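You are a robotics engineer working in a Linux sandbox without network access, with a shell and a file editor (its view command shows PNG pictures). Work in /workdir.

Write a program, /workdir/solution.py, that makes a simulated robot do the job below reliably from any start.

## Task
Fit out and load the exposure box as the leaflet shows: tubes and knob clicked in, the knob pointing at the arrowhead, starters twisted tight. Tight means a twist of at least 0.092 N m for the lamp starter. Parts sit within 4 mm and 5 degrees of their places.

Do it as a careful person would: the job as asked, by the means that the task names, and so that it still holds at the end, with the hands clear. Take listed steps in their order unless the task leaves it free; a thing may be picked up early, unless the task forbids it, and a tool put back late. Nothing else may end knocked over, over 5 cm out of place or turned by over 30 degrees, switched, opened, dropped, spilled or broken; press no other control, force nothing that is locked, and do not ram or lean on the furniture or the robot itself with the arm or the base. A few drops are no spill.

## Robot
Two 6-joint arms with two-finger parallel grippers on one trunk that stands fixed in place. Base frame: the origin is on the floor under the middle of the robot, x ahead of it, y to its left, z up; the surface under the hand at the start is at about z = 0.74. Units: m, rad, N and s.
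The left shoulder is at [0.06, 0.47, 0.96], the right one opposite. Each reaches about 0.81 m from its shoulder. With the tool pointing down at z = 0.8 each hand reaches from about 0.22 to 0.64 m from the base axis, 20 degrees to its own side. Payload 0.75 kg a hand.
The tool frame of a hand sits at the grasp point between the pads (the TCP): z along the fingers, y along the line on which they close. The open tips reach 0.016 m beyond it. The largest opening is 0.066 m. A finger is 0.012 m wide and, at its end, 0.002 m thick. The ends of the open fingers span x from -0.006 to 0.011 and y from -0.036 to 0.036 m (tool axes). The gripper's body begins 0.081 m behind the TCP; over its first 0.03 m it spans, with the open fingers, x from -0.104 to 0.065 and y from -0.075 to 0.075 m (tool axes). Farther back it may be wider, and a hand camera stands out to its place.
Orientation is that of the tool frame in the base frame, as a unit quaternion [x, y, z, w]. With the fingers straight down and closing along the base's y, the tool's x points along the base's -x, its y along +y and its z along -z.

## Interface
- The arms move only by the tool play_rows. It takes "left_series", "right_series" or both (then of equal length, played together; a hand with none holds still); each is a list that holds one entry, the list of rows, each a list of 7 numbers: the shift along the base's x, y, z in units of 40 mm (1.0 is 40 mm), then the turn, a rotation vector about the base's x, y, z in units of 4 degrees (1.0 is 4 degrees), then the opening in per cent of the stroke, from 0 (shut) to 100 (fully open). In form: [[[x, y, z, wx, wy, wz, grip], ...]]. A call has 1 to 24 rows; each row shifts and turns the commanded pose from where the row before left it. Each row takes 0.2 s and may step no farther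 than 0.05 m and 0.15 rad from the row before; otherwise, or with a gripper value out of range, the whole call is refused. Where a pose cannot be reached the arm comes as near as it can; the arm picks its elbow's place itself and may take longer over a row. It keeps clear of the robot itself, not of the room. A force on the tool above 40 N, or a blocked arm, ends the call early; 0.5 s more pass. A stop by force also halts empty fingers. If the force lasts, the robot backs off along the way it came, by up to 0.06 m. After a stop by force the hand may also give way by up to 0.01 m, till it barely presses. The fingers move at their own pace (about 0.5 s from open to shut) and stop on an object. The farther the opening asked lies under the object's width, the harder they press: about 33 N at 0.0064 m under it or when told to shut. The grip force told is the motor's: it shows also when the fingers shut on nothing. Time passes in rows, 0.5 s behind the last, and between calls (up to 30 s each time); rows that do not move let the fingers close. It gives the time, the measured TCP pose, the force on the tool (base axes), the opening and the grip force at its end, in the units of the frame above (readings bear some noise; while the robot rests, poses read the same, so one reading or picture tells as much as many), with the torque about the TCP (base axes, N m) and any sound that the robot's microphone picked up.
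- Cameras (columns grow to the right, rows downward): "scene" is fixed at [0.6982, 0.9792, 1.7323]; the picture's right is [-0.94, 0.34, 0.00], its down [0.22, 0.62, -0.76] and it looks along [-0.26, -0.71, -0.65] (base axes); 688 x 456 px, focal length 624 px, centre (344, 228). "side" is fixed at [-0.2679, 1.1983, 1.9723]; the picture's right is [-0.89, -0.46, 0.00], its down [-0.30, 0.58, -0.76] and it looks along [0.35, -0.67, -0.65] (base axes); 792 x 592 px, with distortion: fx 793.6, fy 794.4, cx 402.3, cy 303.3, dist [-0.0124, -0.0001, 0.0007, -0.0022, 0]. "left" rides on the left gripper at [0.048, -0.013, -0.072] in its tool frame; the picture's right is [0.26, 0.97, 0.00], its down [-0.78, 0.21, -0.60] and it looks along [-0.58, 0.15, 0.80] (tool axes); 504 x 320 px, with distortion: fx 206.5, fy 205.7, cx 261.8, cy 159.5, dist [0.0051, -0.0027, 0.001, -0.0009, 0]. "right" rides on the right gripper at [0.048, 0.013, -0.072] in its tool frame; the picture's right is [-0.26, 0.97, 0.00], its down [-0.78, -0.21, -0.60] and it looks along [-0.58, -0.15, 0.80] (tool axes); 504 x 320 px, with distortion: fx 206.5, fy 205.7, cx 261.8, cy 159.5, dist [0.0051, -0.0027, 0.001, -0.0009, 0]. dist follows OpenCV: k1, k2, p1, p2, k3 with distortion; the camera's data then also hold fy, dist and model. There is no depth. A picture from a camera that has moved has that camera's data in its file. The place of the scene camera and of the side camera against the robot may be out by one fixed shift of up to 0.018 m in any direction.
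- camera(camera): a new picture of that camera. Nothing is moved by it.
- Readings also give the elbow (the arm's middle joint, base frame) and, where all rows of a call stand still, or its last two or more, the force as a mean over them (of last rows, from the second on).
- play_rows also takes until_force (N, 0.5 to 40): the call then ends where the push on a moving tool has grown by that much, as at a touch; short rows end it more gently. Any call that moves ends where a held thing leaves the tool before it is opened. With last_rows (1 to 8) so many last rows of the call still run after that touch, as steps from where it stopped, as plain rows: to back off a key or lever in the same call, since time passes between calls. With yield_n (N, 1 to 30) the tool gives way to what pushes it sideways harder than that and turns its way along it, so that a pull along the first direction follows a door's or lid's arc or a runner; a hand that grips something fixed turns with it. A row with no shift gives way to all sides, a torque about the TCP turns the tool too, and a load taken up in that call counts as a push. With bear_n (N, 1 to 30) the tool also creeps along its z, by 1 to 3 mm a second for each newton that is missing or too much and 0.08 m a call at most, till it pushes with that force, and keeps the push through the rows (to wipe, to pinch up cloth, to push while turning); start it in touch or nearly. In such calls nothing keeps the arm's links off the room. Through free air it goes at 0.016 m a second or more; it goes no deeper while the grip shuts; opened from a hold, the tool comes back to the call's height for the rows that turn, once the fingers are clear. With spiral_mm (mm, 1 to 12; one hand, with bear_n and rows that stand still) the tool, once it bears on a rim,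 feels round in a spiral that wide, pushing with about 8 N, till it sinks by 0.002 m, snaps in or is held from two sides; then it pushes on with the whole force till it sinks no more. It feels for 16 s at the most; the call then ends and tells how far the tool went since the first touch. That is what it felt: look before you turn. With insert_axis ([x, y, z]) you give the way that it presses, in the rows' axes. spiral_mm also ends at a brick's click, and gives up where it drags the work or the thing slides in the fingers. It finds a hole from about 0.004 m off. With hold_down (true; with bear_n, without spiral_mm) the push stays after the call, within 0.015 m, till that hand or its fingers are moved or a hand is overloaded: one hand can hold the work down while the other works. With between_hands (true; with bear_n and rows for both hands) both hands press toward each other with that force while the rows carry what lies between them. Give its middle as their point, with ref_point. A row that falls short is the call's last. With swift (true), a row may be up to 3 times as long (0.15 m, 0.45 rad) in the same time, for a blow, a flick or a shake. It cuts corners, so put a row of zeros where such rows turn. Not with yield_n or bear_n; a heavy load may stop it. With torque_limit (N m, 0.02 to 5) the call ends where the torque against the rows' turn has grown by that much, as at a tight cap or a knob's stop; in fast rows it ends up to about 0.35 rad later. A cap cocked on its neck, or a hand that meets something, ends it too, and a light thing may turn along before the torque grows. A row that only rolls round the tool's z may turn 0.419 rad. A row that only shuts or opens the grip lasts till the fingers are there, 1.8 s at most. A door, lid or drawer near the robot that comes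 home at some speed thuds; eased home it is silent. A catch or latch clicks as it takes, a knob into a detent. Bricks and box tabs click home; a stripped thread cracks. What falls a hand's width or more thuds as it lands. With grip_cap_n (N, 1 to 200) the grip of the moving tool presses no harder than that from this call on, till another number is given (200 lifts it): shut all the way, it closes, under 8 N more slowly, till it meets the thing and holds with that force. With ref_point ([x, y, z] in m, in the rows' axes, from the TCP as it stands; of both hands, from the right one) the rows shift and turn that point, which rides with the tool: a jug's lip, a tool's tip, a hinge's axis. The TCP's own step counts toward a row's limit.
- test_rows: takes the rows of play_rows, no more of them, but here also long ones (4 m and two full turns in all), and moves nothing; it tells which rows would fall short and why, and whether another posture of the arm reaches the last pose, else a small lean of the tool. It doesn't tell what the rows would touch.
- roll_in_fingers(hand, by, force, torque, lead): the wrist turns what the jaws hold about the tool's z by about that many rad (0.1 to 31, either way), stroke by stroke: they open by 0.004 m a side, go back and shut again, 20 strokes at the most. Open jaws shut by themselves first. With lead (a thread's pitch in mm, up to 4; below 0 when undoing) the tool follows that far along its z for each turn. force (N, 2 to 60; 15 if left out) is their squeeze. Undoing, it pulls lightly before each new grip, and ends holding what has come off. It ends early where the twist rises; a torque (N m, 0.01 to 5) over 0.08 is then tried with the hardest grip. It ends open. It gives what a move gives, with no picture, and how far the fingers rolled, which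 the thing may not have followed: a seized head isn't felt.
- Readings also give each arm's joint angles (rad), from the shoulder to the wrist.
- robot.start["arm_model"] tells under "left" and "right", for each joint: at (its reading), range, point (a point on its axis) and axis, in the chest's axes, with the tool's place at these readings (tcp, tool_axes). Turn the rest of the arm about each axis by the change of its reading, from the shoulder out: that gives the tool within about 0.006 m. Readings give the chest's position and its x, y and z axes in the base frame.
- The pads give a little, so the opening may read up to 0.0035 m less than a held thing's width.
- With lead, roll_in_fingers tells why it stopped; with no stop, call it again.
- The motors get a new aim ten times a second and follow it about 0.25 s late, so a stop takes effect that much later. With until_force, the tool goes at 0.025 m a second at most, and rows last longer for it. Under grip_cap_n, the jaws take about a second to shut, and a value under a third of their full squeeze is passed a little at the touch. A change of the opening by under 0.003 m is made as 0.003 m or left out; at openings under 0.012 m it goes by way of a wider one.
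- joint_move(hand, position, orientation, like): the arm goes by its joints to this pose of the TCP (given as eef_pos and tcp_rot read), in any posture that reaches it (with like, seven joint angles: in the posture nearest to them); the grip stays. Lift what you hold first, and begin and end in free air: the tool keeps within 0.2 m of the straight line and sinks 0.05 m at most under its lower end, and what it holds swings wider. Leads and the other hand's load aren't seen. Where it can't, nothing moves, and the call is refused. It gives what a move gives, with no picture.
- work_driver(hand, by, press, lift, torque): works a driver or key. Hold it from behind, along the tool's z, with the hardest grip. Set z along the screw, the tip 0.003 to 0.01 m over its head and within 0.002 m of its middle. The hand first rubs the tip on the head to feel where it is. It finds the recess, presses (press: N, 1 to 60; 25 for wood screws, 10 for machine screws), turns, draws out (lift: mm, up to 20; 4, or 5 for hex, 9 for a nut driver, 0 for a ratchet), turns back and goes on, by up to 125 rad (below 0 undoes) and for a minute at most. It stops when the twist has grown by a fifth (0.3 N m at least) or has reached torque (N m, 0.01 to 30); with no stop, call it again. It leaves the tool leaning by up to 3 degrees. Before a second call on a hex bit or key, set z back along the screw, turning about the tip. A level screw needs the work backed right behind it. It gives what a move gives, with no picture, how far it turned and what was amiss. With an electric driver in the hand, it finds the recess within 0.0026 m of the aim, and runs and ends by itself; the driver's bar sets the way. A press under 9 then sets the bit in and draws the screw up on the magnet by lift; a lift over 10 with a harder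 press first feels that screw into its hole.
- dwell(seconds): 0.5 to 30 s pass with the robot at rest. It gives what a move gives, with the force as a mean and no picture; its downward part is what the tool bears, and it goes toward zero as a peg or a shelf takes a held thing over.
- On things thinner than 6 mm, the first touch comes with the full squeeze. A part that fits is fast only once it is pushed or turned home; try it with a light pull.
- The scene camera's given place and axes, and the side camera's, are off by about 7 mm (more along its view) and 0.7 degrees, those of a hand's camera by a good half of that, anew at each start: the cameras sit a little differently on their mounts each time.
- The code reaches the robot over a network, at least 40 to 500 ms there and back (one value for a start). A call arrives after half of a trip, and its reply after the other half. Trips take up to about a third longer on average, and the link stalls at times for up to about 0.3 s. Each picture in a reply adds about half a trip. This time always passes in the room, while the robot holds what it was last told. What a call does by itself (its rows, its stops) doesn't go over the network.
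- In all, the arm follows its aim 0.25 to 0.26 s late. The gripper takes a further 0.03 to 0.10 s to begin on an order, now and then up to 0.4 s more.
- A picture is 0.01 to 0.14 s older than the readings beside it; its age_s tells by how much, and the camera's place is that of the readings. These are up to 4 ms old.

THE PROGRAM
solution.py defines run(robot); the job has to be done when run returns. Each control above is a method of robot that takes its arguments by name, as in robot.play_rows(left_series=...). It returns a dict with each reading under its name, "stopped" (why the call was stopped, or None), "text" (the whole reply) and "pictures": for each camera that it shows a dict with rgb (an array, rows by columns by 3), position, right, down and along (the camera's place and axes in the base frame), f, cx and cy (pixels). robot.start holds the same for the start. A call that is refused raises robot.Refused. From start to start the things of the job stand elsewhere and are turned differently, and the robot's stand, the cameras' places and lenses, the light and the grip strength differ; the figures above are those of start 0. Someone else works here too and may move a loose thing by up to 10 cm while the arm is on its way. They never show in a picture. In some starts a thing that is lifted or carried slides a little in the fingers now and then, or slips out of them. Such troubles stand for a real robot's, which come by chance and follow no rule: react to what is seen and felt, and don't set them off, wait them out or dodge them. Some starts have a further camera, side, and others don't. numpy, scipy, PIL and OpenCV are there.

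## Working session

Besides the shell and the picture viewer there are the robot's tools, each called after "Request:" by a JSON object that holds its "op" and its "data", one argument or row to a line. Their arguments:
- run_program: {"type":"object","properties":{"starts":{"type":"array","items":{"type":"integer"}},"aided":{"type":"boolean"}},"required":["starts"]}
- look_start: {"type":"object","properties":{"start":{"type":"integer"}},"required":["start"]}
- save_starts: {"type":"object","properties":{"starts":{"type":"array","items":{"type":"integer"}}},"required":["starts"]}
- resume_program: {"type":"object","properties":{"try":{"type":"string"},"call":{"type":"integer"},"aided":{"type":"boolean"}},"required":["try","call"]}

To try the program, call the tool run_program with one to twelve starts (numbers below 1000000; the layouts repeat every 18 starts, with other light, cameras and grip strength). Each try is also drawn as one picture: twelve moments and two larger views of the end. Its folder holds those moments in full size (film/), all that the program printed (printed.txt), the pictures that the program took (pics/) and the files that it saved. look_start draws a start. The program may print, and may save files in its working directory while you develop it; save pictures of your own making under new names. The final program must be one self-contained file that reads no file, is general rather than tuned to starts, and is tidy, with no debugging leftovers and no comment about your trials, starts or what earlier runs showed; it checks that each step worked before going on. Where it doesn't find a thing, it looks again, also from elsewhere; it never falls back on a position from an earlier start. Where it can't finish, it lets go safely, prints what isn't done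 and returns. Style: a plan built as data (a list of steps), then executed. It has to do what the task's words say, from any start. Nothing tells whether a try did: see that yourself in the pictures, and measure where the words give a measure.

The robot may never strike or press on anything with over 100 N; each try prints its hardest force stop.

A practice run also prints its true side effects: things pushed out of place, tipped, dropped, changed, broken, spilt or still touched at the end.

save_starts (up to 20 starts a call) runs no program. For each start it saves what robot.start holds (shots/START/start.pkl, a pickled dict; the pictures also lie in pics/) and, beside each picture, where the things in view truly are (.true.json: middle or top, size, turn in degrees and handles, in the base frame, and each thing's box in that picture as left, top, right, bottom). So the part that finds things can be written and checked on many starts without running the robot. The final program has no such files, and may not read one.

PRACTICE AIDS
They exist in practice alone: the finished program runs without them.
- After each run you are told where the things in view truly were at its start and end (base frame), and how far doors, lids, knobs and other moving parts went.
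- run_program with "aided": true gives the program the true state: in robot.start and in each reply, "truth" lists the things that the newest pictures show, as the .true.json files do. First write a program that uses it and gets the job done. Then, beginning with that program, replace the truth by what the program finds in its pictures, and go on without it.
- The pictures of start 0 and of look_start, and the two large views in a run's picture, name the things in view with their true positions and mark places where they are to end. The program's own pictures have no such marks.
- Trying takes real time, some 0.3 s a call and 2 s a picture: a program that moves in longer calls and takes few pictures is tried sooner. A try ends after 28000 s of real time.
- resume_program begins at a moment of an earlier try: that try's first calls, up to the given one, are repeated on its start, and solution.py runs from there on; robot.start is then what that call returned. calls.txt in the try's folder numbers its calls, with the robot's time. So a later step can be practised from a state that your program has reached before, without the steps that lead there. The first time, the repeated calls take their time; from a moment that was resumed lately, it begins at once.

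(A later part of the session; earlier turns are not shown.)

```bash
cd /workdir && cat src/40_arm.py src/50_room.py
```

```text
# ---------------------------------------------------------------------------------------------------------------
# One arm with its hand and camera
# ---------------------------------------------------------------------------------------------------------------

FULL_GAP = 66.0
ENCODER_STEP = 0.00153
STIFFNESS = np.array([155, 280, 320, 40, 125, 15]) * 1000.0
FRICTION = np.array([2.5, 8, 4, 3, 4.5, 3]) / 1000
NO_PUSH = np.zeros(3)


class Failure(Exception):
    """The job can't go on."""


class Setback(Failure):
    """A step went wrong in a way that another attempt may mend."""


class Arm:
    """Moves the true tool frame, making up for the joints' zero errors and friction."""

    def __init__(self, robot, side):
        self.robot, self.side = robot, side
        self.outward = 1 if side == 'left' else -1
        self.mirror = np.array([-1, 1, 1, -1, 1, -1]) if side == 'left' else np.ones(6)
        shoulder = np.add(robot.start['chest position'], robot.start['arm_model'][side]['point'][1])
        self.told_base = self.base = shift(*(1000 * shoulder - TABLE_HEIGHT * UP))
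        self.zero, self.sightings, self.snaps = np.zeros(6), [], 0
        self.held = self.grasp = self.origin = None
        self.read(robot.start)
        self.aim, self.opening = self.joints, self.gap
        picture = robot.start['pictures'][side]
        camera = shift(*(1000 * np.array(picture['position']) - TABLE_HEIGHT * UP))
        camera[:3, :3] = Rotation.from_matrix(np.c_[picture['right'], picture['down'], picture['along']]).as_matrix()
        self.told_mount = self.mount = inverse(self.pose()) @ camera
        self.mounts, self.casts = [], []

    def read(self, reply):
        self.joints = np.delete(reply[f'{self.side}_joint angles'], 2) * self.mirror
        self.gap = 1000 * reply[f'{self.side}_finger_gap']
        self.force = np.array(reply[f'{self.side}_contact_force'])
        self.torque = np.array(reply[f'{self.side}_wrist_torque'])
        self.snaps += any('snap' in line for line in reply.get('text', '').split('\n') if line.startswith('heard'))
        return reply

    def pose(self, joints=None):
        return self.base @ forward((self.joints if joints is None else joints) + self.zero)

    def solve(self, pose):
        return backward(inverse(self.base) @ pose) - self.zero

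    def command(self, aims, **options):
        """Plays rows through the given joint commands."""
        rows, last = [], self.aim
        for aim in aims:
            step = difference(forward(aim), forward(last))
            count = int(max(norm(step[:3]) / 44, norm(step[3:]) / 0.135)) + 1
            poses = forward(np.linspace(last, aim, count + 1))
            steps = difference(poses[1:], poses[:-1]) / np.repeat([40, 4 * DEG], 3)
            rows += [[*step.tolist(), 100 * min(self.opening / FULL_GAP, 1)] for step in steps]
            last = aim
        self.aim = last
        for first in range(0, len(rows), 24):
            reply = self.read(self.robot.play_rows(**{f'{self.side}_series': [rows[first:first + 24]]}, **options))
            if reply['stopped'] or 'out of reach' in reply['text']:
                self.aim = self.joints
                break
        return reply

    def leads(self, joints, ways, push):
        """How far the commands must lead joints that move these ways (1, 0, -1) while the tool pushes."""
        slopes = jacobian(joints + self.zero)
        sag = 17 * (slopes[Z] - 130 * np.cross(slopes[3:].T, self.pose(joints)[:3, Z])[:, Z]) / STIFFNESS
        load = push @ slopes[:3] / STIFFNESS
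        ways = np.where(np.abs(load) > FRICTION, np.sign(load), ways)
        return sag + load + ways * (FRICTION + 0.37 * np.abs(sag + load))

    def drive(self, path, push=NO_PUSH, touching=False, **options):
        """Leads the joints along a path, a row for each entry. In free air it learns where the command stands."""
        last, ways, aims = self.joints, np.zeros(6), []
        for share, joints in zip(np.arange(1, len(path) + 1) / len(path), path):
            moving = np.abs(joints - last) > 0.65 * ENCODER_STEP
            ways, last = np.where(moving, np.sign(joints - last), ways), np.where(moving, joints, last)
            aims.append(last + self.leads(last, ways, share * push))
        reply = self.command(aims + aims[-1:], **options)
        if not (touching or push.any() or reply['stopped']):
            miss = difference(forward(self.joints), forward(last))
            self.aim = self.aim + (self.joints - last) * 0.7 / max(1, norm(miss[:3]) / 15, norm(miss[3:]) / 0.05)
        return reply

    def glide(self, pose, pace=12.0, **options):
        """Moves the tool in a straight line, by pace mm a row."""
        start = self.pose()
        change = difference(pose, start)
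        count = int(max(norm(change[:3]) / pace, norm(change[3:]) / 0.1)) + 1
        poses = np.array([displaced(start, change * share) for share in np.arange(1, count + 1) / count])
        return self.drive(self.solve(poses), **options)

    def nudge(self, step, point, free, **options):
        """Shifts a point of the tool's frame by a short step, with the given joints alone."""
        slopes = jacobian(self.joints + self.zero)
        slopes[:3] += np.cross(slopes[3:].T, self.pose()[:3, :3] @ point).T
        weights = np.array([1, 1, 1, 25, 25, 100])
        change = np.zeros(6)
        change[free] = np.linalg.lstsq((weights[:, None] * slopes)[:, free], weights * step, rcond=0.02)[0]
        return self.drive([self.joints + change], **options)

    def settle(self, pose, point=np.zeros(3), tolerance=0.8):
        """Brings a point of the tool's frame right above or below its place in the pose; gives what is left."""
        for attempt in range(7):
            error = difference(pose @ shift(*point), self.pose() @ shift(*point))
            if norm(error[:3]) > 3.5 or norm(error[3:]) > 0.03:
                self.glide(pose)
            elif norm(error[[0, 1, 5]] * (1, 1, 70)) > tolerance:
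                self.nudge(error, point, [3, 4, 5])
            else:
                break
        return norm(difference(pose @ shift(*point), self.pose() @ shift(*point))[:2])

    def grip(self, opening, **options):
        self.opening = opening
        return self.command([self.aim], **options)

    def view(self):
        picture = self.robot.camera(camera=self.side)['pictures'][self.side]
        view = View(picture, self.pose() @ self.mount)
        view.joints = self.joints
        if len(self.mounts) < 14 and self.gap > FULL_GAP - 3:
            self.measure_mount(view)
        to_camera = inverse(self.mount)
        for side, part in product((-1, 1), (np.vstack([FINGER_TIP, FINGER_WAIST, FINGER_ROOT]), KNUCKLE)):
            view.cover(transform(to_camera, on_finger(part, self.gap, side)))
        if len(self.casts) < 18:
            self.casts.append(view.own_cast())
        view.cast = np.median(self.casts, 0)
        return view

    def measure_mount(self, view):
        """Finds how the camera sits on the hand from where the fingers show."""
        view.pose = self.told_mount
        tool, share = fit_fingers(view, self.gap, (np.eye(4), self.told_mount, (6, 6, 12, 0.01, 0.01, 0.01)))
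        self.mounts.append((share, difference(inverse(tool) @ self.told_mount, self.told_mount)))
        best = sorted(self.mounts, key=lambda mount: -mount[0])[:len(self.mounts) // 3 + 1]
        self.mount = displaced(self.told_mount, np.median([error for _, error in best], 0))
        view.pose = self.pose() @ self.mount
# ---------------------------------------------------------------------------------------------------------------
# What is known of the room
# ---------------------------------------------------------------------------------------------------------------


@dataclass
class Looks:
    """How a kind of thing is found: by a patch of one colour, and by the ways in which it can rest."""
    count: int
    colour: str
    patch: tuple
    areas: tuple
    reach: float
    enough: float
    rests: np.ndarray


def headings(rest, count, span=2 * np.pi):
    return turn(Z, np.arange(count) * span / count) @ rest


LYING = turn(Y, np.pi / 2)
LOOKS = {
    'box': Looks(1, 'teal', (0, 0, 45), (8000, 90000), 70, 0.3, headings(shift(), 24)),
    'tube': Looks(3, 'lilac', (0, 0, 0), (500, 3200), 15, 0.42, headings(shift(z=9) @ LYING, 24, np.pi)),
    'starter': Looks(3, 'green', (0, 0, 9), (25, 500), 8, 0.38,
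                     np.vstack([headings(shift(z=10.5) @ LYING, 16), [shift(z=18), shift(z=18) @ DOWN]])),
    'knob': Looks(1, 'black', (0, 0, 12), (350, 1600), 6, 0.46, headings(shift(), 18)),
    'glass': Looks(1, 'olive', (0, 0, 5), (7000, 36000), 36, 0.3, headings(shift(), 24, np.pi)),
    'screen': Looks(1, 'pink', (0, 0, 3), (2500, 16000), 30, 0.3, headings(shift(), 18, np.pi)),
    'pad': Looks(1, 'brown', (0, 0, 45), (250, 2600), 15, 0.18, headings(shift(), 18, np.pi)),
    'weight': Looks(2, 'red', (0, 0, 15), (700, 3200), 9, 0.42, headings(shift(), 1)),
}
LEVELS = (0, FLOOR_Z, 25, PANEL_Z, 51, 64, 74)
PARTS = [kind for kind in LOOKS if kind != 'box']
GRID = np.stack(np.meshgrid(np.arange(150, 800, 5.0), np.arange(-700, 700, 5.0), 0.0, indexing='ij'), -1)[:, :, 0]


def sun_turned(view, pose):
    """Whether the glass has its sun on the other side than this pose says; None if that is hidden."""
    disc = np.array([(12 + x, y, PANE_Z) for x, y in product(np.linspace(-6, 6, 7), repeat=2)])
    pixels = view.project(transform(pose @ turn(Z, circle(2)), disc))
    here, there = sample(view.smooth, pixels).mean((1, 2))
    return there < here if sample(view.free, pixels).min() > 0.5 else None


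def line_angle(view, pose):
    """By how much the knob's line, which is lighter than both its flanks, is turned from the x axis of this pose."""
    along, across = np.linspace(2.5, 12, 20), np.arange(-50, 51) / 10
    strip = np.stack(np.meshgrid(along, across, 16.8, indexing='ij'), -1).reshape(-1, 3)
    light, angle = np.log(view.smooth.mean(2) + 0.05), 0.0
    for angles in circle(60), np.zeros(1), np.zeros(1):
        profiles = sample(light, view.project(transform(pose @ turn(Z, angle + angles), strip)))
        profiles = profiles.reshape(len(angles), len(along), -1)
        slopes = profiles[..., 12:] - profiles[..., :-12]
        rising, falling = slopes[..., :-32], -slopes[..., 32:]
        best = np.minimum(rising, falling).mean(1).max(1).argmax()
        middles = across[22:-22][(rising + falling)[best].argmax(1)]
        good = np.abs(middles - np.polyval(np.polyfit(along, middles, 1), along)).argsort()[:17]
        angle += angles[best] + np.arctan(np.polyfit(along[good], middles[good], 1)[0])
    return angle


def scored_fit(view, kind, pose, spread, frame=None, others=(), reaches=(6, 4, 3, 2.5), edges=0.4):
    """Fits a thing that is at about this pose; gives the pose, a score up to 1 and the share in sight."""
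    pose, met = fit(view, SHAPES[kind], pose, spread, frame, others, reaches)
    if kind == 'knob':
        pose = pose @ turn(Z, line_angle(view, pose))
    score, seen = agreement(view, SHAPES[kind], pose, others=others)
    return pose, (1 - edges) * score[0] / max(seen, 0.3) + edges * met.mean(), seen


def refine(view, kind, pose, others):
    """The scored fit of a thing that rests on a level."""
    close = norm(place(pose) - place(view.pose)) < 220
    spread = (8, 8, 3.0 if kind == 'tube' else 1.5 if close else 0.2, 0.01, 0.01, 0.15)
    if kind == 'glass':
        pose = fit(view, SHAPES[kind], pose, spread, others=others)[0]
        pose = pose @ turn(Z, np.pi * bool(sun_turned(view, pose)))
    return scored_fit(view, kind, pose, spread, others=others)


def search(view, kind, seed, others=(), level=0.0):
    """Like refine, for a thing of which only the place of its patch is known."""
    looks, shape = LOOKS[kind], SHAPES[kind]
    patches = transform(looks.rests, [looks.patch])[:, 0]
    pixel = view.project([seed])
    spots = np.array([view.on_level(pixel, level + height)[0] for height in patches[:, Z]])
    matches = [best_match(view, shape, [pose], looks.reach, 9, others)
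               for pose in shift(*(spots - patches).T) @ looks.rests]
    found = [(np.eye(4), -1.0, 0.0)]
    for score, pose in sorted(matches, key=lambda match: -match[0])[:4]:
        if score > 0.05:
            for angle, reach in (5 * DEG, looks.reach / 4), (1.5 * DEG, looks.reach / 12):
                poses = [displaced(pose, [0, 0, 0, 0, 0, angle * k]) for k in (0, -1, 1)]
                pose = best_match(view, shape, poses, reach, 7, others)[1]
            found.append(refine(view, kind, pose, others))
    return max(found, key=lambda result: result[1])


def patches_of(view, kind, level=0.0):
    looks = LOOKS[kind]
    seeds = blobs(view, looks.colour, level + transform(looks.rests[0], [looks.patch])[0, Z], looks.areas)
    return [seed for seed in seeds if (GRID[0, 0] < seed)[:2].all() and (seed < GRID[-1, -1] + (150, 0, 0))[:2].all()]


def doubt_of(view, thing):
    """Grows with the distance and the slant at which the thing is seen."""
    ray = place(view.pose) - thing.middle
    return norm(ray) / max(unit(ray)[Z], 0.1)


class Room:
    def __init__(self):
        self.things = [Thing('stand', np.eye(4), True)]
        self.bare, self.covered = np.zeros((2, *GRID.shape[:2]))
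        self.lost, self.misses = {}, []

    def all(self, kind):
        return [thing for thing in self.things if thing.kind == kind]

    def loose(self, kind=None):
        return [thing for thing in self.things if not thing.fitted and kind in (None, thing.kind)]

    def missing(self):
        return [kind for kind in PARTS if len(self.all(kind)) < LOOKS[kind].count]

    @property
    def box(self):
        return self.all('box')[0]

    def besides(self, *things):
        return [thing for thing in self.things if thing not in things]

    def clearance(self, points, radii=0.0, ignore=(), table=True):
        """The least room, up to 30 mm, around each set of spheres."""
        flat, radii = points.reshape(-1, 3), np.broadcast_to(radii, points.shape[:-1]).ravel()
        room = np.minimum(flat[:, Z] - radii, 30) if table else np.full(len(flat), 30.0)
        for thing in self.besides(*ignore):
            corners = transform(thing.pose, thing.shape.corners)
            near = np.flatnonzero(flat[:, Z] - radii - corners[:, Z].max() < room)
            outside = np.maximum(corners.min(0) - flat[near], flat[near] - corners.max(0)).max(1) - radii[near]
            near = near[outside < room[near]]
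            for part in np.array_split(near, len(near) // 20000 + 1) if len(near) else ():
                local = transform(inverse(thing.pose), flat[part])
                room[part] = np.minimum(room[part], thing.shape.distance(local) - radii[part])
        return room.reshape(points.shape[:-1]).min(-1)

    def note_table(self, view):
        local = transform(inverse(view.pose), GRID)
        for votes, colour in (self.bare, 'table'), (self.covered, 'wood'):
            chance = cv2.medianBlur(view.colour(colour) * view.free, 5)
            votes += (sample(chance, view.pixels(local)) > 0.5) & (local[..., Z] > 50) & (norm(local) < 600)

    def open_table(self):
        """The cells of the grid that lie well within what was seen of the table's top."""
        rim = cv2.morphologyEx((self.bare > 2 * self.covered + 1).astype(np.uint8), cv2.MORPH_CLOSE, np.ones((7, 7)))
        return cv2.erode(rim, np.ones((3, 3)), borderValue=0) > 0

    def on_open_table(self, points):
        cells = np.clip(np.rint((points - GRID[0, 0])[..., :2] / 5).astype(int), 0, np.array(self.bare.shape) - 1)
        return self.open_table()[cells[..., X], cells[..., Y]]

    def ground(self, point):
        """The height of the table, or of the highest fitted thing, at a point."""
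        depths = [thing.shape.cast(transform(inverse(thing.pose), [(*point[:2], 200)])[0], -thing.pose[Z:3, :3])[0][0]
                  for thing in self.things if thing.fitted]
        return max(0, 200 - min(depths))

    def taken(self, point, margin):
        """Whether the point lies in a fitted thing, or within the outer measures of a loose one."""
        for thing in self.things:
            local = transform(inverse(thing.pose), [point])
            outside = np.abs(local - thing.shape.middle) - np.ptp(thing.shape.corners, axis=0) / 2
            if (thing.shape.distance(local)[0] if thing.fitted else outside.max()) < margin:
                return True
        return False

    def recheck(self, view, thing, wanted):
        """Corrects the pose of a loose thing that shows well, or forgets it if it has gone."""
        others, doubt = self.besides(thing), doubt_of(view, thing)
        if doubt > min(max(thing.doubt, 280), 700):
            return
        if agreement(view, thing.shape, thing.pose, others=others)[1] < (0.1 if wanted else 0.8):
            return
        results = [refine(view, thing.kind, pose, others)
                   for pose in (thing.pose, best_match(view, thing.shape, [thing.pose], 12, 13, others)[1])]
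        pose, score, _ = max(results, key=lambda result: result[1])
        if score > LOOKS[thing.kind].enough:
            thing.pose, thing.doubt = pose, doubt
        else:
            self.things.remove(thing)

    def discover(self, view, kind, level):
        """Adds the things of a kind that rest on a level and are not yet known."""
        fixed = [thing for thing in self.things if thing.fitted]
        for seed in patches_of(view, kind, level):
            local = transform(inverse(view.pose), [seed])
            if (view.hidden(local, fixed) | view.hidden(2 * local, self.all(kind)))[0] or self.taken(seed, 2):
                continue
            if level and abs(self.ground(seed) - level) > 8:
                continue
            pose, score, seen = search(view, kind, seed, fixed, level)
            thing = Thing(kind, pose)
            thing.doubt = doubt_of(view, thing) / seen ** 2 if seen > 0.6 else np.inf
            if score > LOOKS[kind].enough and thing.doubt < 900 and not self.taken(thing.middle, 3 if level else 7):
                self.things.append(thing)

    def update(self, view, kinds=PARTS, wanted=None):
        self.note_table(view)
        for thing in self.loose():
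            self.recheck(view, thing, thing is wanted)
        for kind, level in product(kinds, LEVELS):
            if not level or kind in self.lost and kind in self.missing():
                self.discover(view, kind, level)
```

```bash
cd /workdir && cat src/60_motion.py src/65_survey.py src/70_planning.py
```

```text
# ---------------------------------------------------------------------------------------------------------------
# Moving through free air and looking
# ---------------------------------------------------------------------------------------------------------------

PARKED = np.array([0.0, -0.35, 1.95, 0.0, 1.5, 0.0])
SIGHT_LINE = unit(np.array([0.0, -0.36, 1.0]))


def moving_spheres(arm):
    """The hand and what it holds, in the tool frame."""
    centres, radii = hand_spheres(arm.gap)
    if arm.held:
        points = transform(arm.held.pose, arm.held.shape.points[::max(1, len(arm.held.shape.points) // 120)])
        centres, radii = np.vstack([centres, points]), np.r_[radii, np.zeros(len(points))]
    return centres, radii


def raised(arm, joints, height):
    """The joints with the shoulder lifted until the tool is about that high."""
    tool = place(arm.pose(joints))
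    angle = max(0.0, height - tool[Z]) / norm(tool[:2] - place(arm.base)[:2])
    return np.clip(joints + angle * np.array([0, -1, 0, 0, np.cos(joints[3]), 0]), JOINT_LOW - 0.1, JOINT_HIGH + 0.05)


def rows_through(corners, pace):
    """Joints for each row of a move through the corners that starts and ends gently."""
    fine = np.vstack([np.linspace(a, b, 30) for a, b in zip(corners, corners[1:])])
    poses = forward(fine)
    steps = difference(poses[1:], poses[:-1])
    effort = np.r_[0, np.cumsum(np.maximum(norm(steps[:, :3]) / pace, norm(steps[:, 3:]) / 0.125) + 1e-9)]
    speeds = np.ones(int(effort[-1]) + 3)
    speeds[[1, -2]], speeds[[0, -1]] = 0.7, 0.35
    marks = np.cumsum(speeds) / speeds.sum() * effort[-1]
    return np.stack([np.interp(marks, effort, column) for column in fine.T], -1)


def travel(arm, room, joints):
    """Goes to the joints by the lowest way that is clear."""
    centres, radii = moving_spheres(arm)
    ends = room.clearance(transform(arm.pose(np.array([arm.joints, joints])), centres), radii)
    ways = []
    for height in range(0, 400, 30):
        corners = [arm.joints, raised(arm, arm.joints, height), raised(arm, joints, height), joints]
        path = rows_through(corners, 10.0)
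        poses = arm.pose(path)
        gone = norm(place(poses)[:, None] - place(poses[[0, -1]]))
        needed = np.minimum((ends - 4 + gone / 6).min(1), 20)
        ways.append(((room.clearance(transform(poses, centres), radii) - needed).min(), corners))
        if ways[-1][0] >= 0:
            break
    spare, corners = max(ways, key=lambda way: way[0])
    if spare < -15:
        raise Setback('there is no clear way for the arm')
    if stopped := arm.drive(rows_through(corners, 28.0 if arm.held else 38.0))['stopped']:
        raise Setback(f'the arm was stopped on its way ({stopped})')


def is_parked(arm):
    return np.abs(arm.joints - PARKED).max() < 0.1


def make_way(arms, room, worker=None):
    """Parks the arms that have nothing to do."""
    for arm in arms:
        if arm is not worker and not is_parked(arm):
            travel(arm, room, PARKED)


def look(arm, room, point, distance, heading=None, steepness=1.0, floor=0.0):
    """Takes a picture of a point from above, if asked with the picture's top toward a heading."""
    slants = np.vstack([[np.eye(4)]] + [turn(Z, circle(10)) @ turn(Y, slant * DEG) @ turn(Z, -circle(10))
                                        for slant in (12, 24, 36, 48)])
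    rays = combine(slants, turn(Z, circle(24)) @ DOWN)
    cameras = shift(*point) @ rays @ shift(z=-distance) @ turn(X, np.arcsin(SIGHT_LINE[Y]))
    tools = cameras @ inverse(arm.mount)
    joints = arm.solve(tools)
    cost = steepness * (angle_between(rays[:, :3, Z], -UP) / 0.4) ** 2 + 0.3 * norm(joints - arm.joints)
    if heading is not None:
        cost += 4 * angle_between(-cameras[:, :2, Y], np.array([np.cos(heading), np.sin(heading)]))
    usable = np.flatnonzero((joint_margin(joints) > 0.05) & (place(tools)[:, Z] > floor))
    centres, radii = moving_spheres(arm)
    for index in usable[cost[usable].argsort()]:
        if room.clearance(transform(tools[index], centres), radii) >= 22:
            travel(arm, room, joints[index])
            return arm.view()
    return None
# ---------------------------------------------------------------------------------------------------------------
# Finding the things, and the arms' own errors
# ---------------------------------------------------------------------------------------------------------------

AHEAD = shift(z=60)
ARM_SPREAD = np.r_[np.array([1, 1.5, 1.5, 3, 3, 3]) * DEG, [5, 5, 8], [0.3 * DEG] * 3]
# Looks as (x, y, distance, heading in degrees): at the table for the left arm, at the box in its own frame.
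FIRST_LOOKS = [(430, 0, 430, 0), (430, 0, 430, 180), (600, 0, 430, 180), (600, 150, 430, 180), (430, 250, 430, 90),
               (430, -250, 430, 270), (650, -150, 430, 0), (300, 0, 430, 180)]
BOX_LOOKS = [(0, -20, 280, 180), (0, -90, 190, 250), (0, 60, 200, 180), (-20, -90, 160, 130), (0, 40, 170, 90),
             (0, -60, 200, 20), (20, 40, 170, -40), (0, -90, 170, -90)]
TABLE_LOOKS = [(600, 170, 300, 180), (620, 420, 300, 180), (450, 420, 300, 180), (430, 260, 330, 270),
               (280, 420, 300, 180), (260, 260, 330, 250), (250, 60, 300, 180)]


def calibrate(arms, box):
    """Solves for the joints' zeros, the shoulders' poses and the box's place from all sightings of the box."""
    tables = [[np.array(column) for column in zip(*arm.sightings)] for arm in arms]
    spread = np.r_[np.tile(ARM_SPREAD, len(arms)), 100, 100, 0.5]

    def unpack(x):
        x = x * spread
        return ([(part[:6], displaced(arm.told_base, part[6:])) for arm, part in zip(arms, x[:-3].reshape(-1, 12))],
                displaced(box.pose, np.r_[x[-3:-1], 0, 0, 0, x[-1]]))

    def residuals(x):
        (errors, box_pose), parts = unpack(x), [x]
        for arm, (zero, base), (joints, cameras, weights) in (row for row in zip(arms, errors, tables) if row[2]):
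            misses = to_vector(inverse(base @ forward(joints + zero) @ AHEAD) @ box_pose @ cameras
                               @ inverse(arm.mount) @ AHEAD)
            misses = (weights @ misses[..., None])[..., 0]
            parts.append((misses / (1 + (misses ** 2).sum(1, keepdims=True) / 25) ** 0.25).ravel())
        return np.concatenate(parts)

    errors, box.pose = unpack(least_squares(residuals, np.zeros(len(spread))).x)
    for arm, (zero, base) in zip(arms, errors):
        arm.zero, arm.base = zero, base


def sight_box(arms, arm, room, view):
    """Fits the box to a picture, if enough of it shows, and learns from that."""
    shape, pose = room.box.shape, room.box.pose
    view.pose = arm.pose(view.joints) @ arm.mount
    if agreement(view, shape, pose)[1] < (0.25 if arm.sightings else 0.5):
        return
    if len(arm.sightings) < 3:
        poses = [displaced(pose, [0, 0, 0, 0, 0, angle * DEG]) for angle in np.linspace(-15, 15, 11)]
        pose = best_match(view, shape, poses, 25 if arm.sightings else 60, 21)[1]
    pose, met = fit(view, shape, pose, (10, 10, 15, 0.08, 0.08, 0.08), reaches=(14, 10, 6, 4, 3, 2.5))
    if met.mean() > 0.26:
        points, _, normals, _, _ = visible_edges(view, shape, pose, ())
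        slopes = edge_slopes(view, transform(pose, points), normals, view.pose @ inverse(arm.mount) @ AHEAD)
        doubt = inverse(slopes.T @ slopes / 12 + 1e-4 * np.eye(6)) + np.diag(np.repeat([0.4, 0.15 * DEG], 3) ** 2)
        arm.sightings.append((view.joints, inverse(pose) @ view.pose, np.linalg.cholesky(inverse(doubt)).T))
        calibrate(arms, room.box)


def find_box(view):
    for seed in patches_of(view, 'box'):
        pose, score, seen = search(view, 'box', seed)
        if score > LOOKS['box'].enough and seen > 0.6:
            return shift(*place(pose)[:2]) @ turn(Z, np.arctan2(pose[Y, X], pose[X, X]))
    return None


def find_leaflet(views, box):
    """The leaflet leans back behind the box; its foot and sides are sought as borders between paper and table."""
    inner = np.array([(0, y, 12) for y in range(-195, 196, 15)]
                     + [(0, y, z) for y in (-198, 198) for z in range(20, 130, 12)], float)
    outer = inner + np.where(inner[:, 2:] == 12, (10, 0, -22), np.sign(inner) * (0, 24, 0))
    best, spans = (0.0, box.pose @ shift(x=280)), np.array([200, 240, 0.6])
    for count in 25, 9, 9:
        x, y, angle = (np.linspace(-span, span, count) for span in spans)
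        poses = combine(best[1] @ shift(*np.meshgrid(x, y)), turn(Z, angle[::1 + count // 20]))
        inside, outside = (transform(poses @ turn(Y, 36 * DEG), points) for points in (inner, outer))
        score = sum((sample(view.colour('paper') * view.free, view.project(inside))
                     * sample(view.colour('table') * view.free, view.project(outside))).mean(1) for view in views)
        best, spans = (score.max(), poses[score.argmax()]), spans * 3 / count
    return best[1] @ turn(Y, 36 * DEG) if best[0] > 0.6 else None


def survey(arms, room):
    """Finds the box and the leaflet from high up, then lets each arm look at the box and over its side."""
    first, views = arms[-1], []
    for arm in arms:
        arm.drive(rows_through([arm.joints, raised(arm, arm.joints, 300), raised(arm, PARKED, 300)], 38))
    for x, y, distance, heading in FIRST_LOOKS:
        if view := look(first, room, (x, y, 0), distance, heading * DEG, floor=285):
            views.append((first, view))
            if not room.all('box') and (pose := find_box(view)) is not None:
                room.things.append(Thing('box', pose, True))
            if room.all('box'):
                sight_box(arms, first, room, view)
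        if len(first.sightings) >= 2 and len(views) >= 3:
            if (pose := find_leaflet(reposed(views), room.box)) is not None:
                room.things.append(Thing('leaflet', pose, True))
                break
    if not first.sightings:
        raise Failure('the box was not found')
    for arm in arms[::-1]:
        for number, (x, y, distance, heading) in enumerate(BOX_LOOKS * 2):
            if number >= len(BOX_LOOKS) and len(arm.sightings) >= 6:
                break
            point = transform(room.box.pose, [(x, y, 30)])[0]
            distance, floor = (distance, 90) if arm.sightings else (300, 170)
            if view := look(arm, room, point, distance, -heading * DEG * arm.outward, 0.4, floor):
                views.append((arm, view))
                sight_box(arms, arm, room, view)
        for x, y, distance, heading in TABLE_LOOKS:
            if view := look(arm, room, (x, y * arm.outward, 0), distance, heading * DEG * arm.outward, floor=120):
                views.append((arm, view))
                sight_box(arms, arm, room, view)
        travel(arm, room, PARKED)
    if (pose := find_leaflet(reposed(views), room.box)) is not None:
        room.things = room.besides(*room.all('leaflet')) + [Thing('leaflet', pose, True)]
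    for view in reposed(views)[::-1]:
        room.update(view)
    if room.missing():
        look_for(arms, room, lambda: not room.missing(), room.missing())


def look_for(arms, room, found, kinds, near=None):
    """Looks over the table from more places, first around a point, until the things are found."""
    spots = np.array([(x, y, 0) for x in (290, 450, 610) for y in (-520, -370, -220, -70, 70, 220, 370, 520)], float)
    if near is None:
        near = np.mean([thing.middle for thing in room.loose()] + [place(room.box.pose)], 0)
    spots = [near * (1, 1, 0)] * 2 + sorted(spots, key=lambda spot: norm(spot - near)) * 2
    for number, spot in enumerate(spots):
        arm = min(arms, key=lambda arm: norm(spot - place(arm.base)) - 250 * (not is_parked(arm)))
        make_way(arms, room, arm)
        if view := look(arm, room, spot, 270, np.pi + (number % 2 + number // 26) * 1.6 * arm.outward, floor=110):
            room.update(view, kinds)
        if found():
            return True
    return False


def reposed(views):
    """The pictures, with their cameras' poses by what is now known of the arms."""
    for arm, view in views:
        view.pose = arm.pose(view.joints) @ arm.mount
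    return [view for _, view in views]
# ---------------------------------------------------------------------------------------------------------------
# Choosing grasps, and places to set a thing down where one grasp can't take it all the way
# ---------------------------------------------------------------------------------------------------------------

PAD_MIDDLE = 3.0
TILTS = (0, -12, 12, -24, 24, -34, 34)
REGRASP_COST = 1.6


@dataclass(eq=False)
class Grasp:
    """The tool's pose in a thing's frame, and the gap on and around the thing. A makeshift only serves to move it."""
    pose: np.ndarray
    width: float
    opening: float
    cost: float
    makeshift: bool


def grasps(frames, depth, width, opening, cost=0.0, makeshift=False, tilts=TILTS):
    """Grasps down the frames' z that close along their y, with the origin that far beyond the TCP."""
    leans = DOWN @ turn(Y, np.array(tilts) * DEG) @ shift(-PAD_MIDDLE, 0, -depth)
    return [Grasp(pose, width, opening, cost, makeshift) for pose in combine(frames, leans)]


def by_the_bars(x, y, z, width, ways):
    """Grasps on the bars of a frame, best on the middle of a long one."""
    def bar(places, heading, cost, makeshift):
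        frames = combine(combine(ways, np.array([shift(*spot, z) for spot in places])), turn(Z, circle(2) + heading))
        return grasps(frames, 10, width, width + 15, cost, makeshift)
    return (bar([(x, 0)], np.pi / 2, 0, False) + bar([(0, y)], 0, 1.5, True)
            + bar([(x, -y / 3), (x, y / 3)], np.pi / 2, 2.5, True))


NO_TURN, HALF_TURNS = turn(Z, circle(1)), turn(Z, circle(2))
ACROSS, BAND = inverse(LYING), shift(z=10)
GRASPS = {
    'tube': (grasps(ACROSS, 11, 16, 28) + grasps(ACROSS, 12.5, 16, 23, 1.0, True)
             + grasps(shift(z=[-27, 27]) @ ACROSS, 12.5, 16, 23, 2.0, True)),
    'starter': (grasps(BAND, 11, 21, 34) + grasps(BAND, 11, 21, 34, 0, True, (-45, 45, -56, 56, -135, 135))
                + grasps(shift(z=[-5, 5]) @ ACROSS, 10, 21, 32, 0.1, True) + grasps(ACROSS, 12.5, 21, 27, 1.5, True)
                + grasps(turn(X, np.pi / 2) @ HALF_TURNS, 10, 36, 46, 1.0, True, [0])
                + grasps(turn(X, np.pi) @ BAND, 11, 21, 34, 0, True)),
    'knob': (grasps(shift(z=11) @ HALF_TURNS, 11, 30, 44)
             + grasps(shift(z=11) @ turn(Z, np.delete(circle(24), [0, 12])), 11, 30, 42, 0.15)),
    'glass': by_the_bars(73, 99, 14.5, 10, HALF_TURNS),
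    'screen': by_the_bars(54.5, 80.5, 23, 18, NO_TURN),
    'pad': grasps(shift(z=38) @ HALF_TURNS, 5, 14, 32) + grasps(shift(z=38) @ turn(Z, circle(4)[1::2]), 7, 49, 62, 0.7),
    'weight': grasps(shift(z=11), 9, 44, 60) + grasps(shift(z=14), 11, 44, 53, 1.0, True),
}
# The turns that leave a thing looking the same, and how many of its ways to rest are passed over for each one tried.
TWINS = {'tube': combine(turn(Z, circle(36)), turn(X, circle(2))), 'starter': turn(Z, circle(24)), 'knob': NO_TURN,
         'glass': NO_TURN, 'screen': HALF_TURNS, 'pad': HALF_TURNS, 'weight': turn(Z, circle(24))}
REST_STEPS = {'tube': 4, 'starter': 2, 'knob': 6, 'glass': 3, 'screen': 3, 'pad': 3, 'weight': 1}


def grasp_costs(arm, room, thing, poses, grasp, opening):
    """For each pose of the thing: how awkward the grasp is there, and the best pose of the tool."""
    tools = poses[:, None] @ TWINS[thing.kind] @ grasp.pose
    tilt = angle_between(tools[..., :3, Z], -UP)
    costs = np.where(tilt < 58 * DEG, (tilt / 0.6) ** 2, np.inf)
    joints = arm.solve(tools[np.isfinite(costs)])
    margin = joint_margin(joints)
    costs[np.isfinite(costs)] += np.where(margin > 0, np.exp(-margin / 0.12), np.inf) + 0.04 * np.abs(joints[:, 5])
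    for miss in room.misses:
        costs += 1.5 * (norm((tools - miss)[..., :3, :] * (25, 25, 25, 1)).max(-1) < 10)
    if len(poses) > 1:
        np.put_along_axis(costs, costs.argsort(1)[:, 6:], np.inf, 1)
    usable = np.isfinite(costs)
    if usable.any():
        centres, radii = hand_spheres(opening)
        spheres = transform(tools[usable], centres)
        radii = radii + 8 * (radii > 0)
        low, free = (spheres[..., Z] - radii).min(1), room.clearance(spheres, radii, [thing], table=False)
        costs[usable] += np.where((free > 0) & (low > -1.5), 2 * np.exp(-np.abs(free) / 2.5) + np.maximum(0.5 - low, 0),
                                  np.inf)
    return costs.min(1), tools[np.arange(len(poses)), costs.argmin(1)]


def resting_places(arms, room, thing, goal):
    """Poses on bare table: some that both arms reach, and some on the way to the goal."""
    spots = GRID[::2, ::3][room.open_table()[::2, ::3]]
    spans = np.array([norm(spots[:, :2] - place(arm.base)[:2]) for arm in arms])
    detour = norm(spots - thing.middle) + 0.5 * norm(spots - place(goal)) + 3 * np.abs(spans.min(0) - 420)
    outline = thing.shape.points[::len(thing.shape.points) // 60]
    places = []
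    for ranking, rest in product((spans.max(0), detour), LOOKS[thing.kind].rests[::REST_STEPS[thing.kind]]):
        poses = shift(*spots[ranking.argsort()[:700]].T) @ rest
        poses = poses[room.on_open_table(transform(poses, 0.9 * outline)).all(-1)]
        poses = poses[room.clearance(transform(poses, outline), 0, [thing], table=False) > 12] if len(poses) else poses
        for _ in range(10 if thing.kind in ('starter', 'weight') and rest[Z, Z] > 0.9 else 3):
            places += list(poses[:1])
            poses = poses[norm(place(poses) - place(poses[:1])) > 35]
    return np.array(places).reshape(-1, 4, 4)


@dataclass
class Leg:
    """One arm takes the thing at a pose of its tool and leaves it at the end pose."""
    arm: Arm
    grasp: Grasp
    tool: np.ndarray
    end: np.ndarray
    last: bool


def next_leg(arms, room, thing, goal, steepest):
    """The first leg of the cheapest way to the goal, where the tool may lean by the steepest angle at most."""
    holds = list(product(arms, GRASPS[thing.kind]))

    def options(poses, useful, spare=None):
        costs, tools = np.full((len(poses), len(holds)), np.inf), np.zeros((len(poses), len(holds), 4, 4))
        for index in np.flatnonzero(useful):
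            arm, grasp = holds[index]
            costs[:, index], tools[:, index] = grasp_costs(arm, room, thing, poses, grasp,
                                                           grasp.width + spare if spare else grasp.opening)
        return costs, tools

    extra = np.array([grasp.cost for _, grasp in holds])
    take, takes = options(thing.pose[None], extra >= 0)
    leave, leaves = options(goal[None], [not grasp.makeshift for _, grasp in holds], 6)
    onward = np.where(angle_between(leaves[..., :3, Z], -UP) < steepest, leave + extra, np.inf)
    if (take + onward).min() > REGRASP_COST and len(places := resting_places(arms, room, thing, goal)):
        relay, relays = options(places, np.isfinite(take[0]) | (extra < 0.5))
        remaining = (relay + onward).min(1)
        remaining = np.minimum(remaining, (relay + extra + (relay + remaining[:, None]).min(0)).min(1) + REGRASP_COST)
        onward = np.vstack([onward, relay + extra + remaining[:, None] + REGRASP_COST])
        leaves = np.vstack([leaves, relays])
    total = take + onward
    if not np.isfinite(total.min()):
        return None
    where, which = np.unravel_index(total.argmin(), total.shape)
    return Leg(*holds[which], takes[0, which], leaves[where, which] @ inverse(takes[0, which]) @ thing.pose, where == 0)
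```

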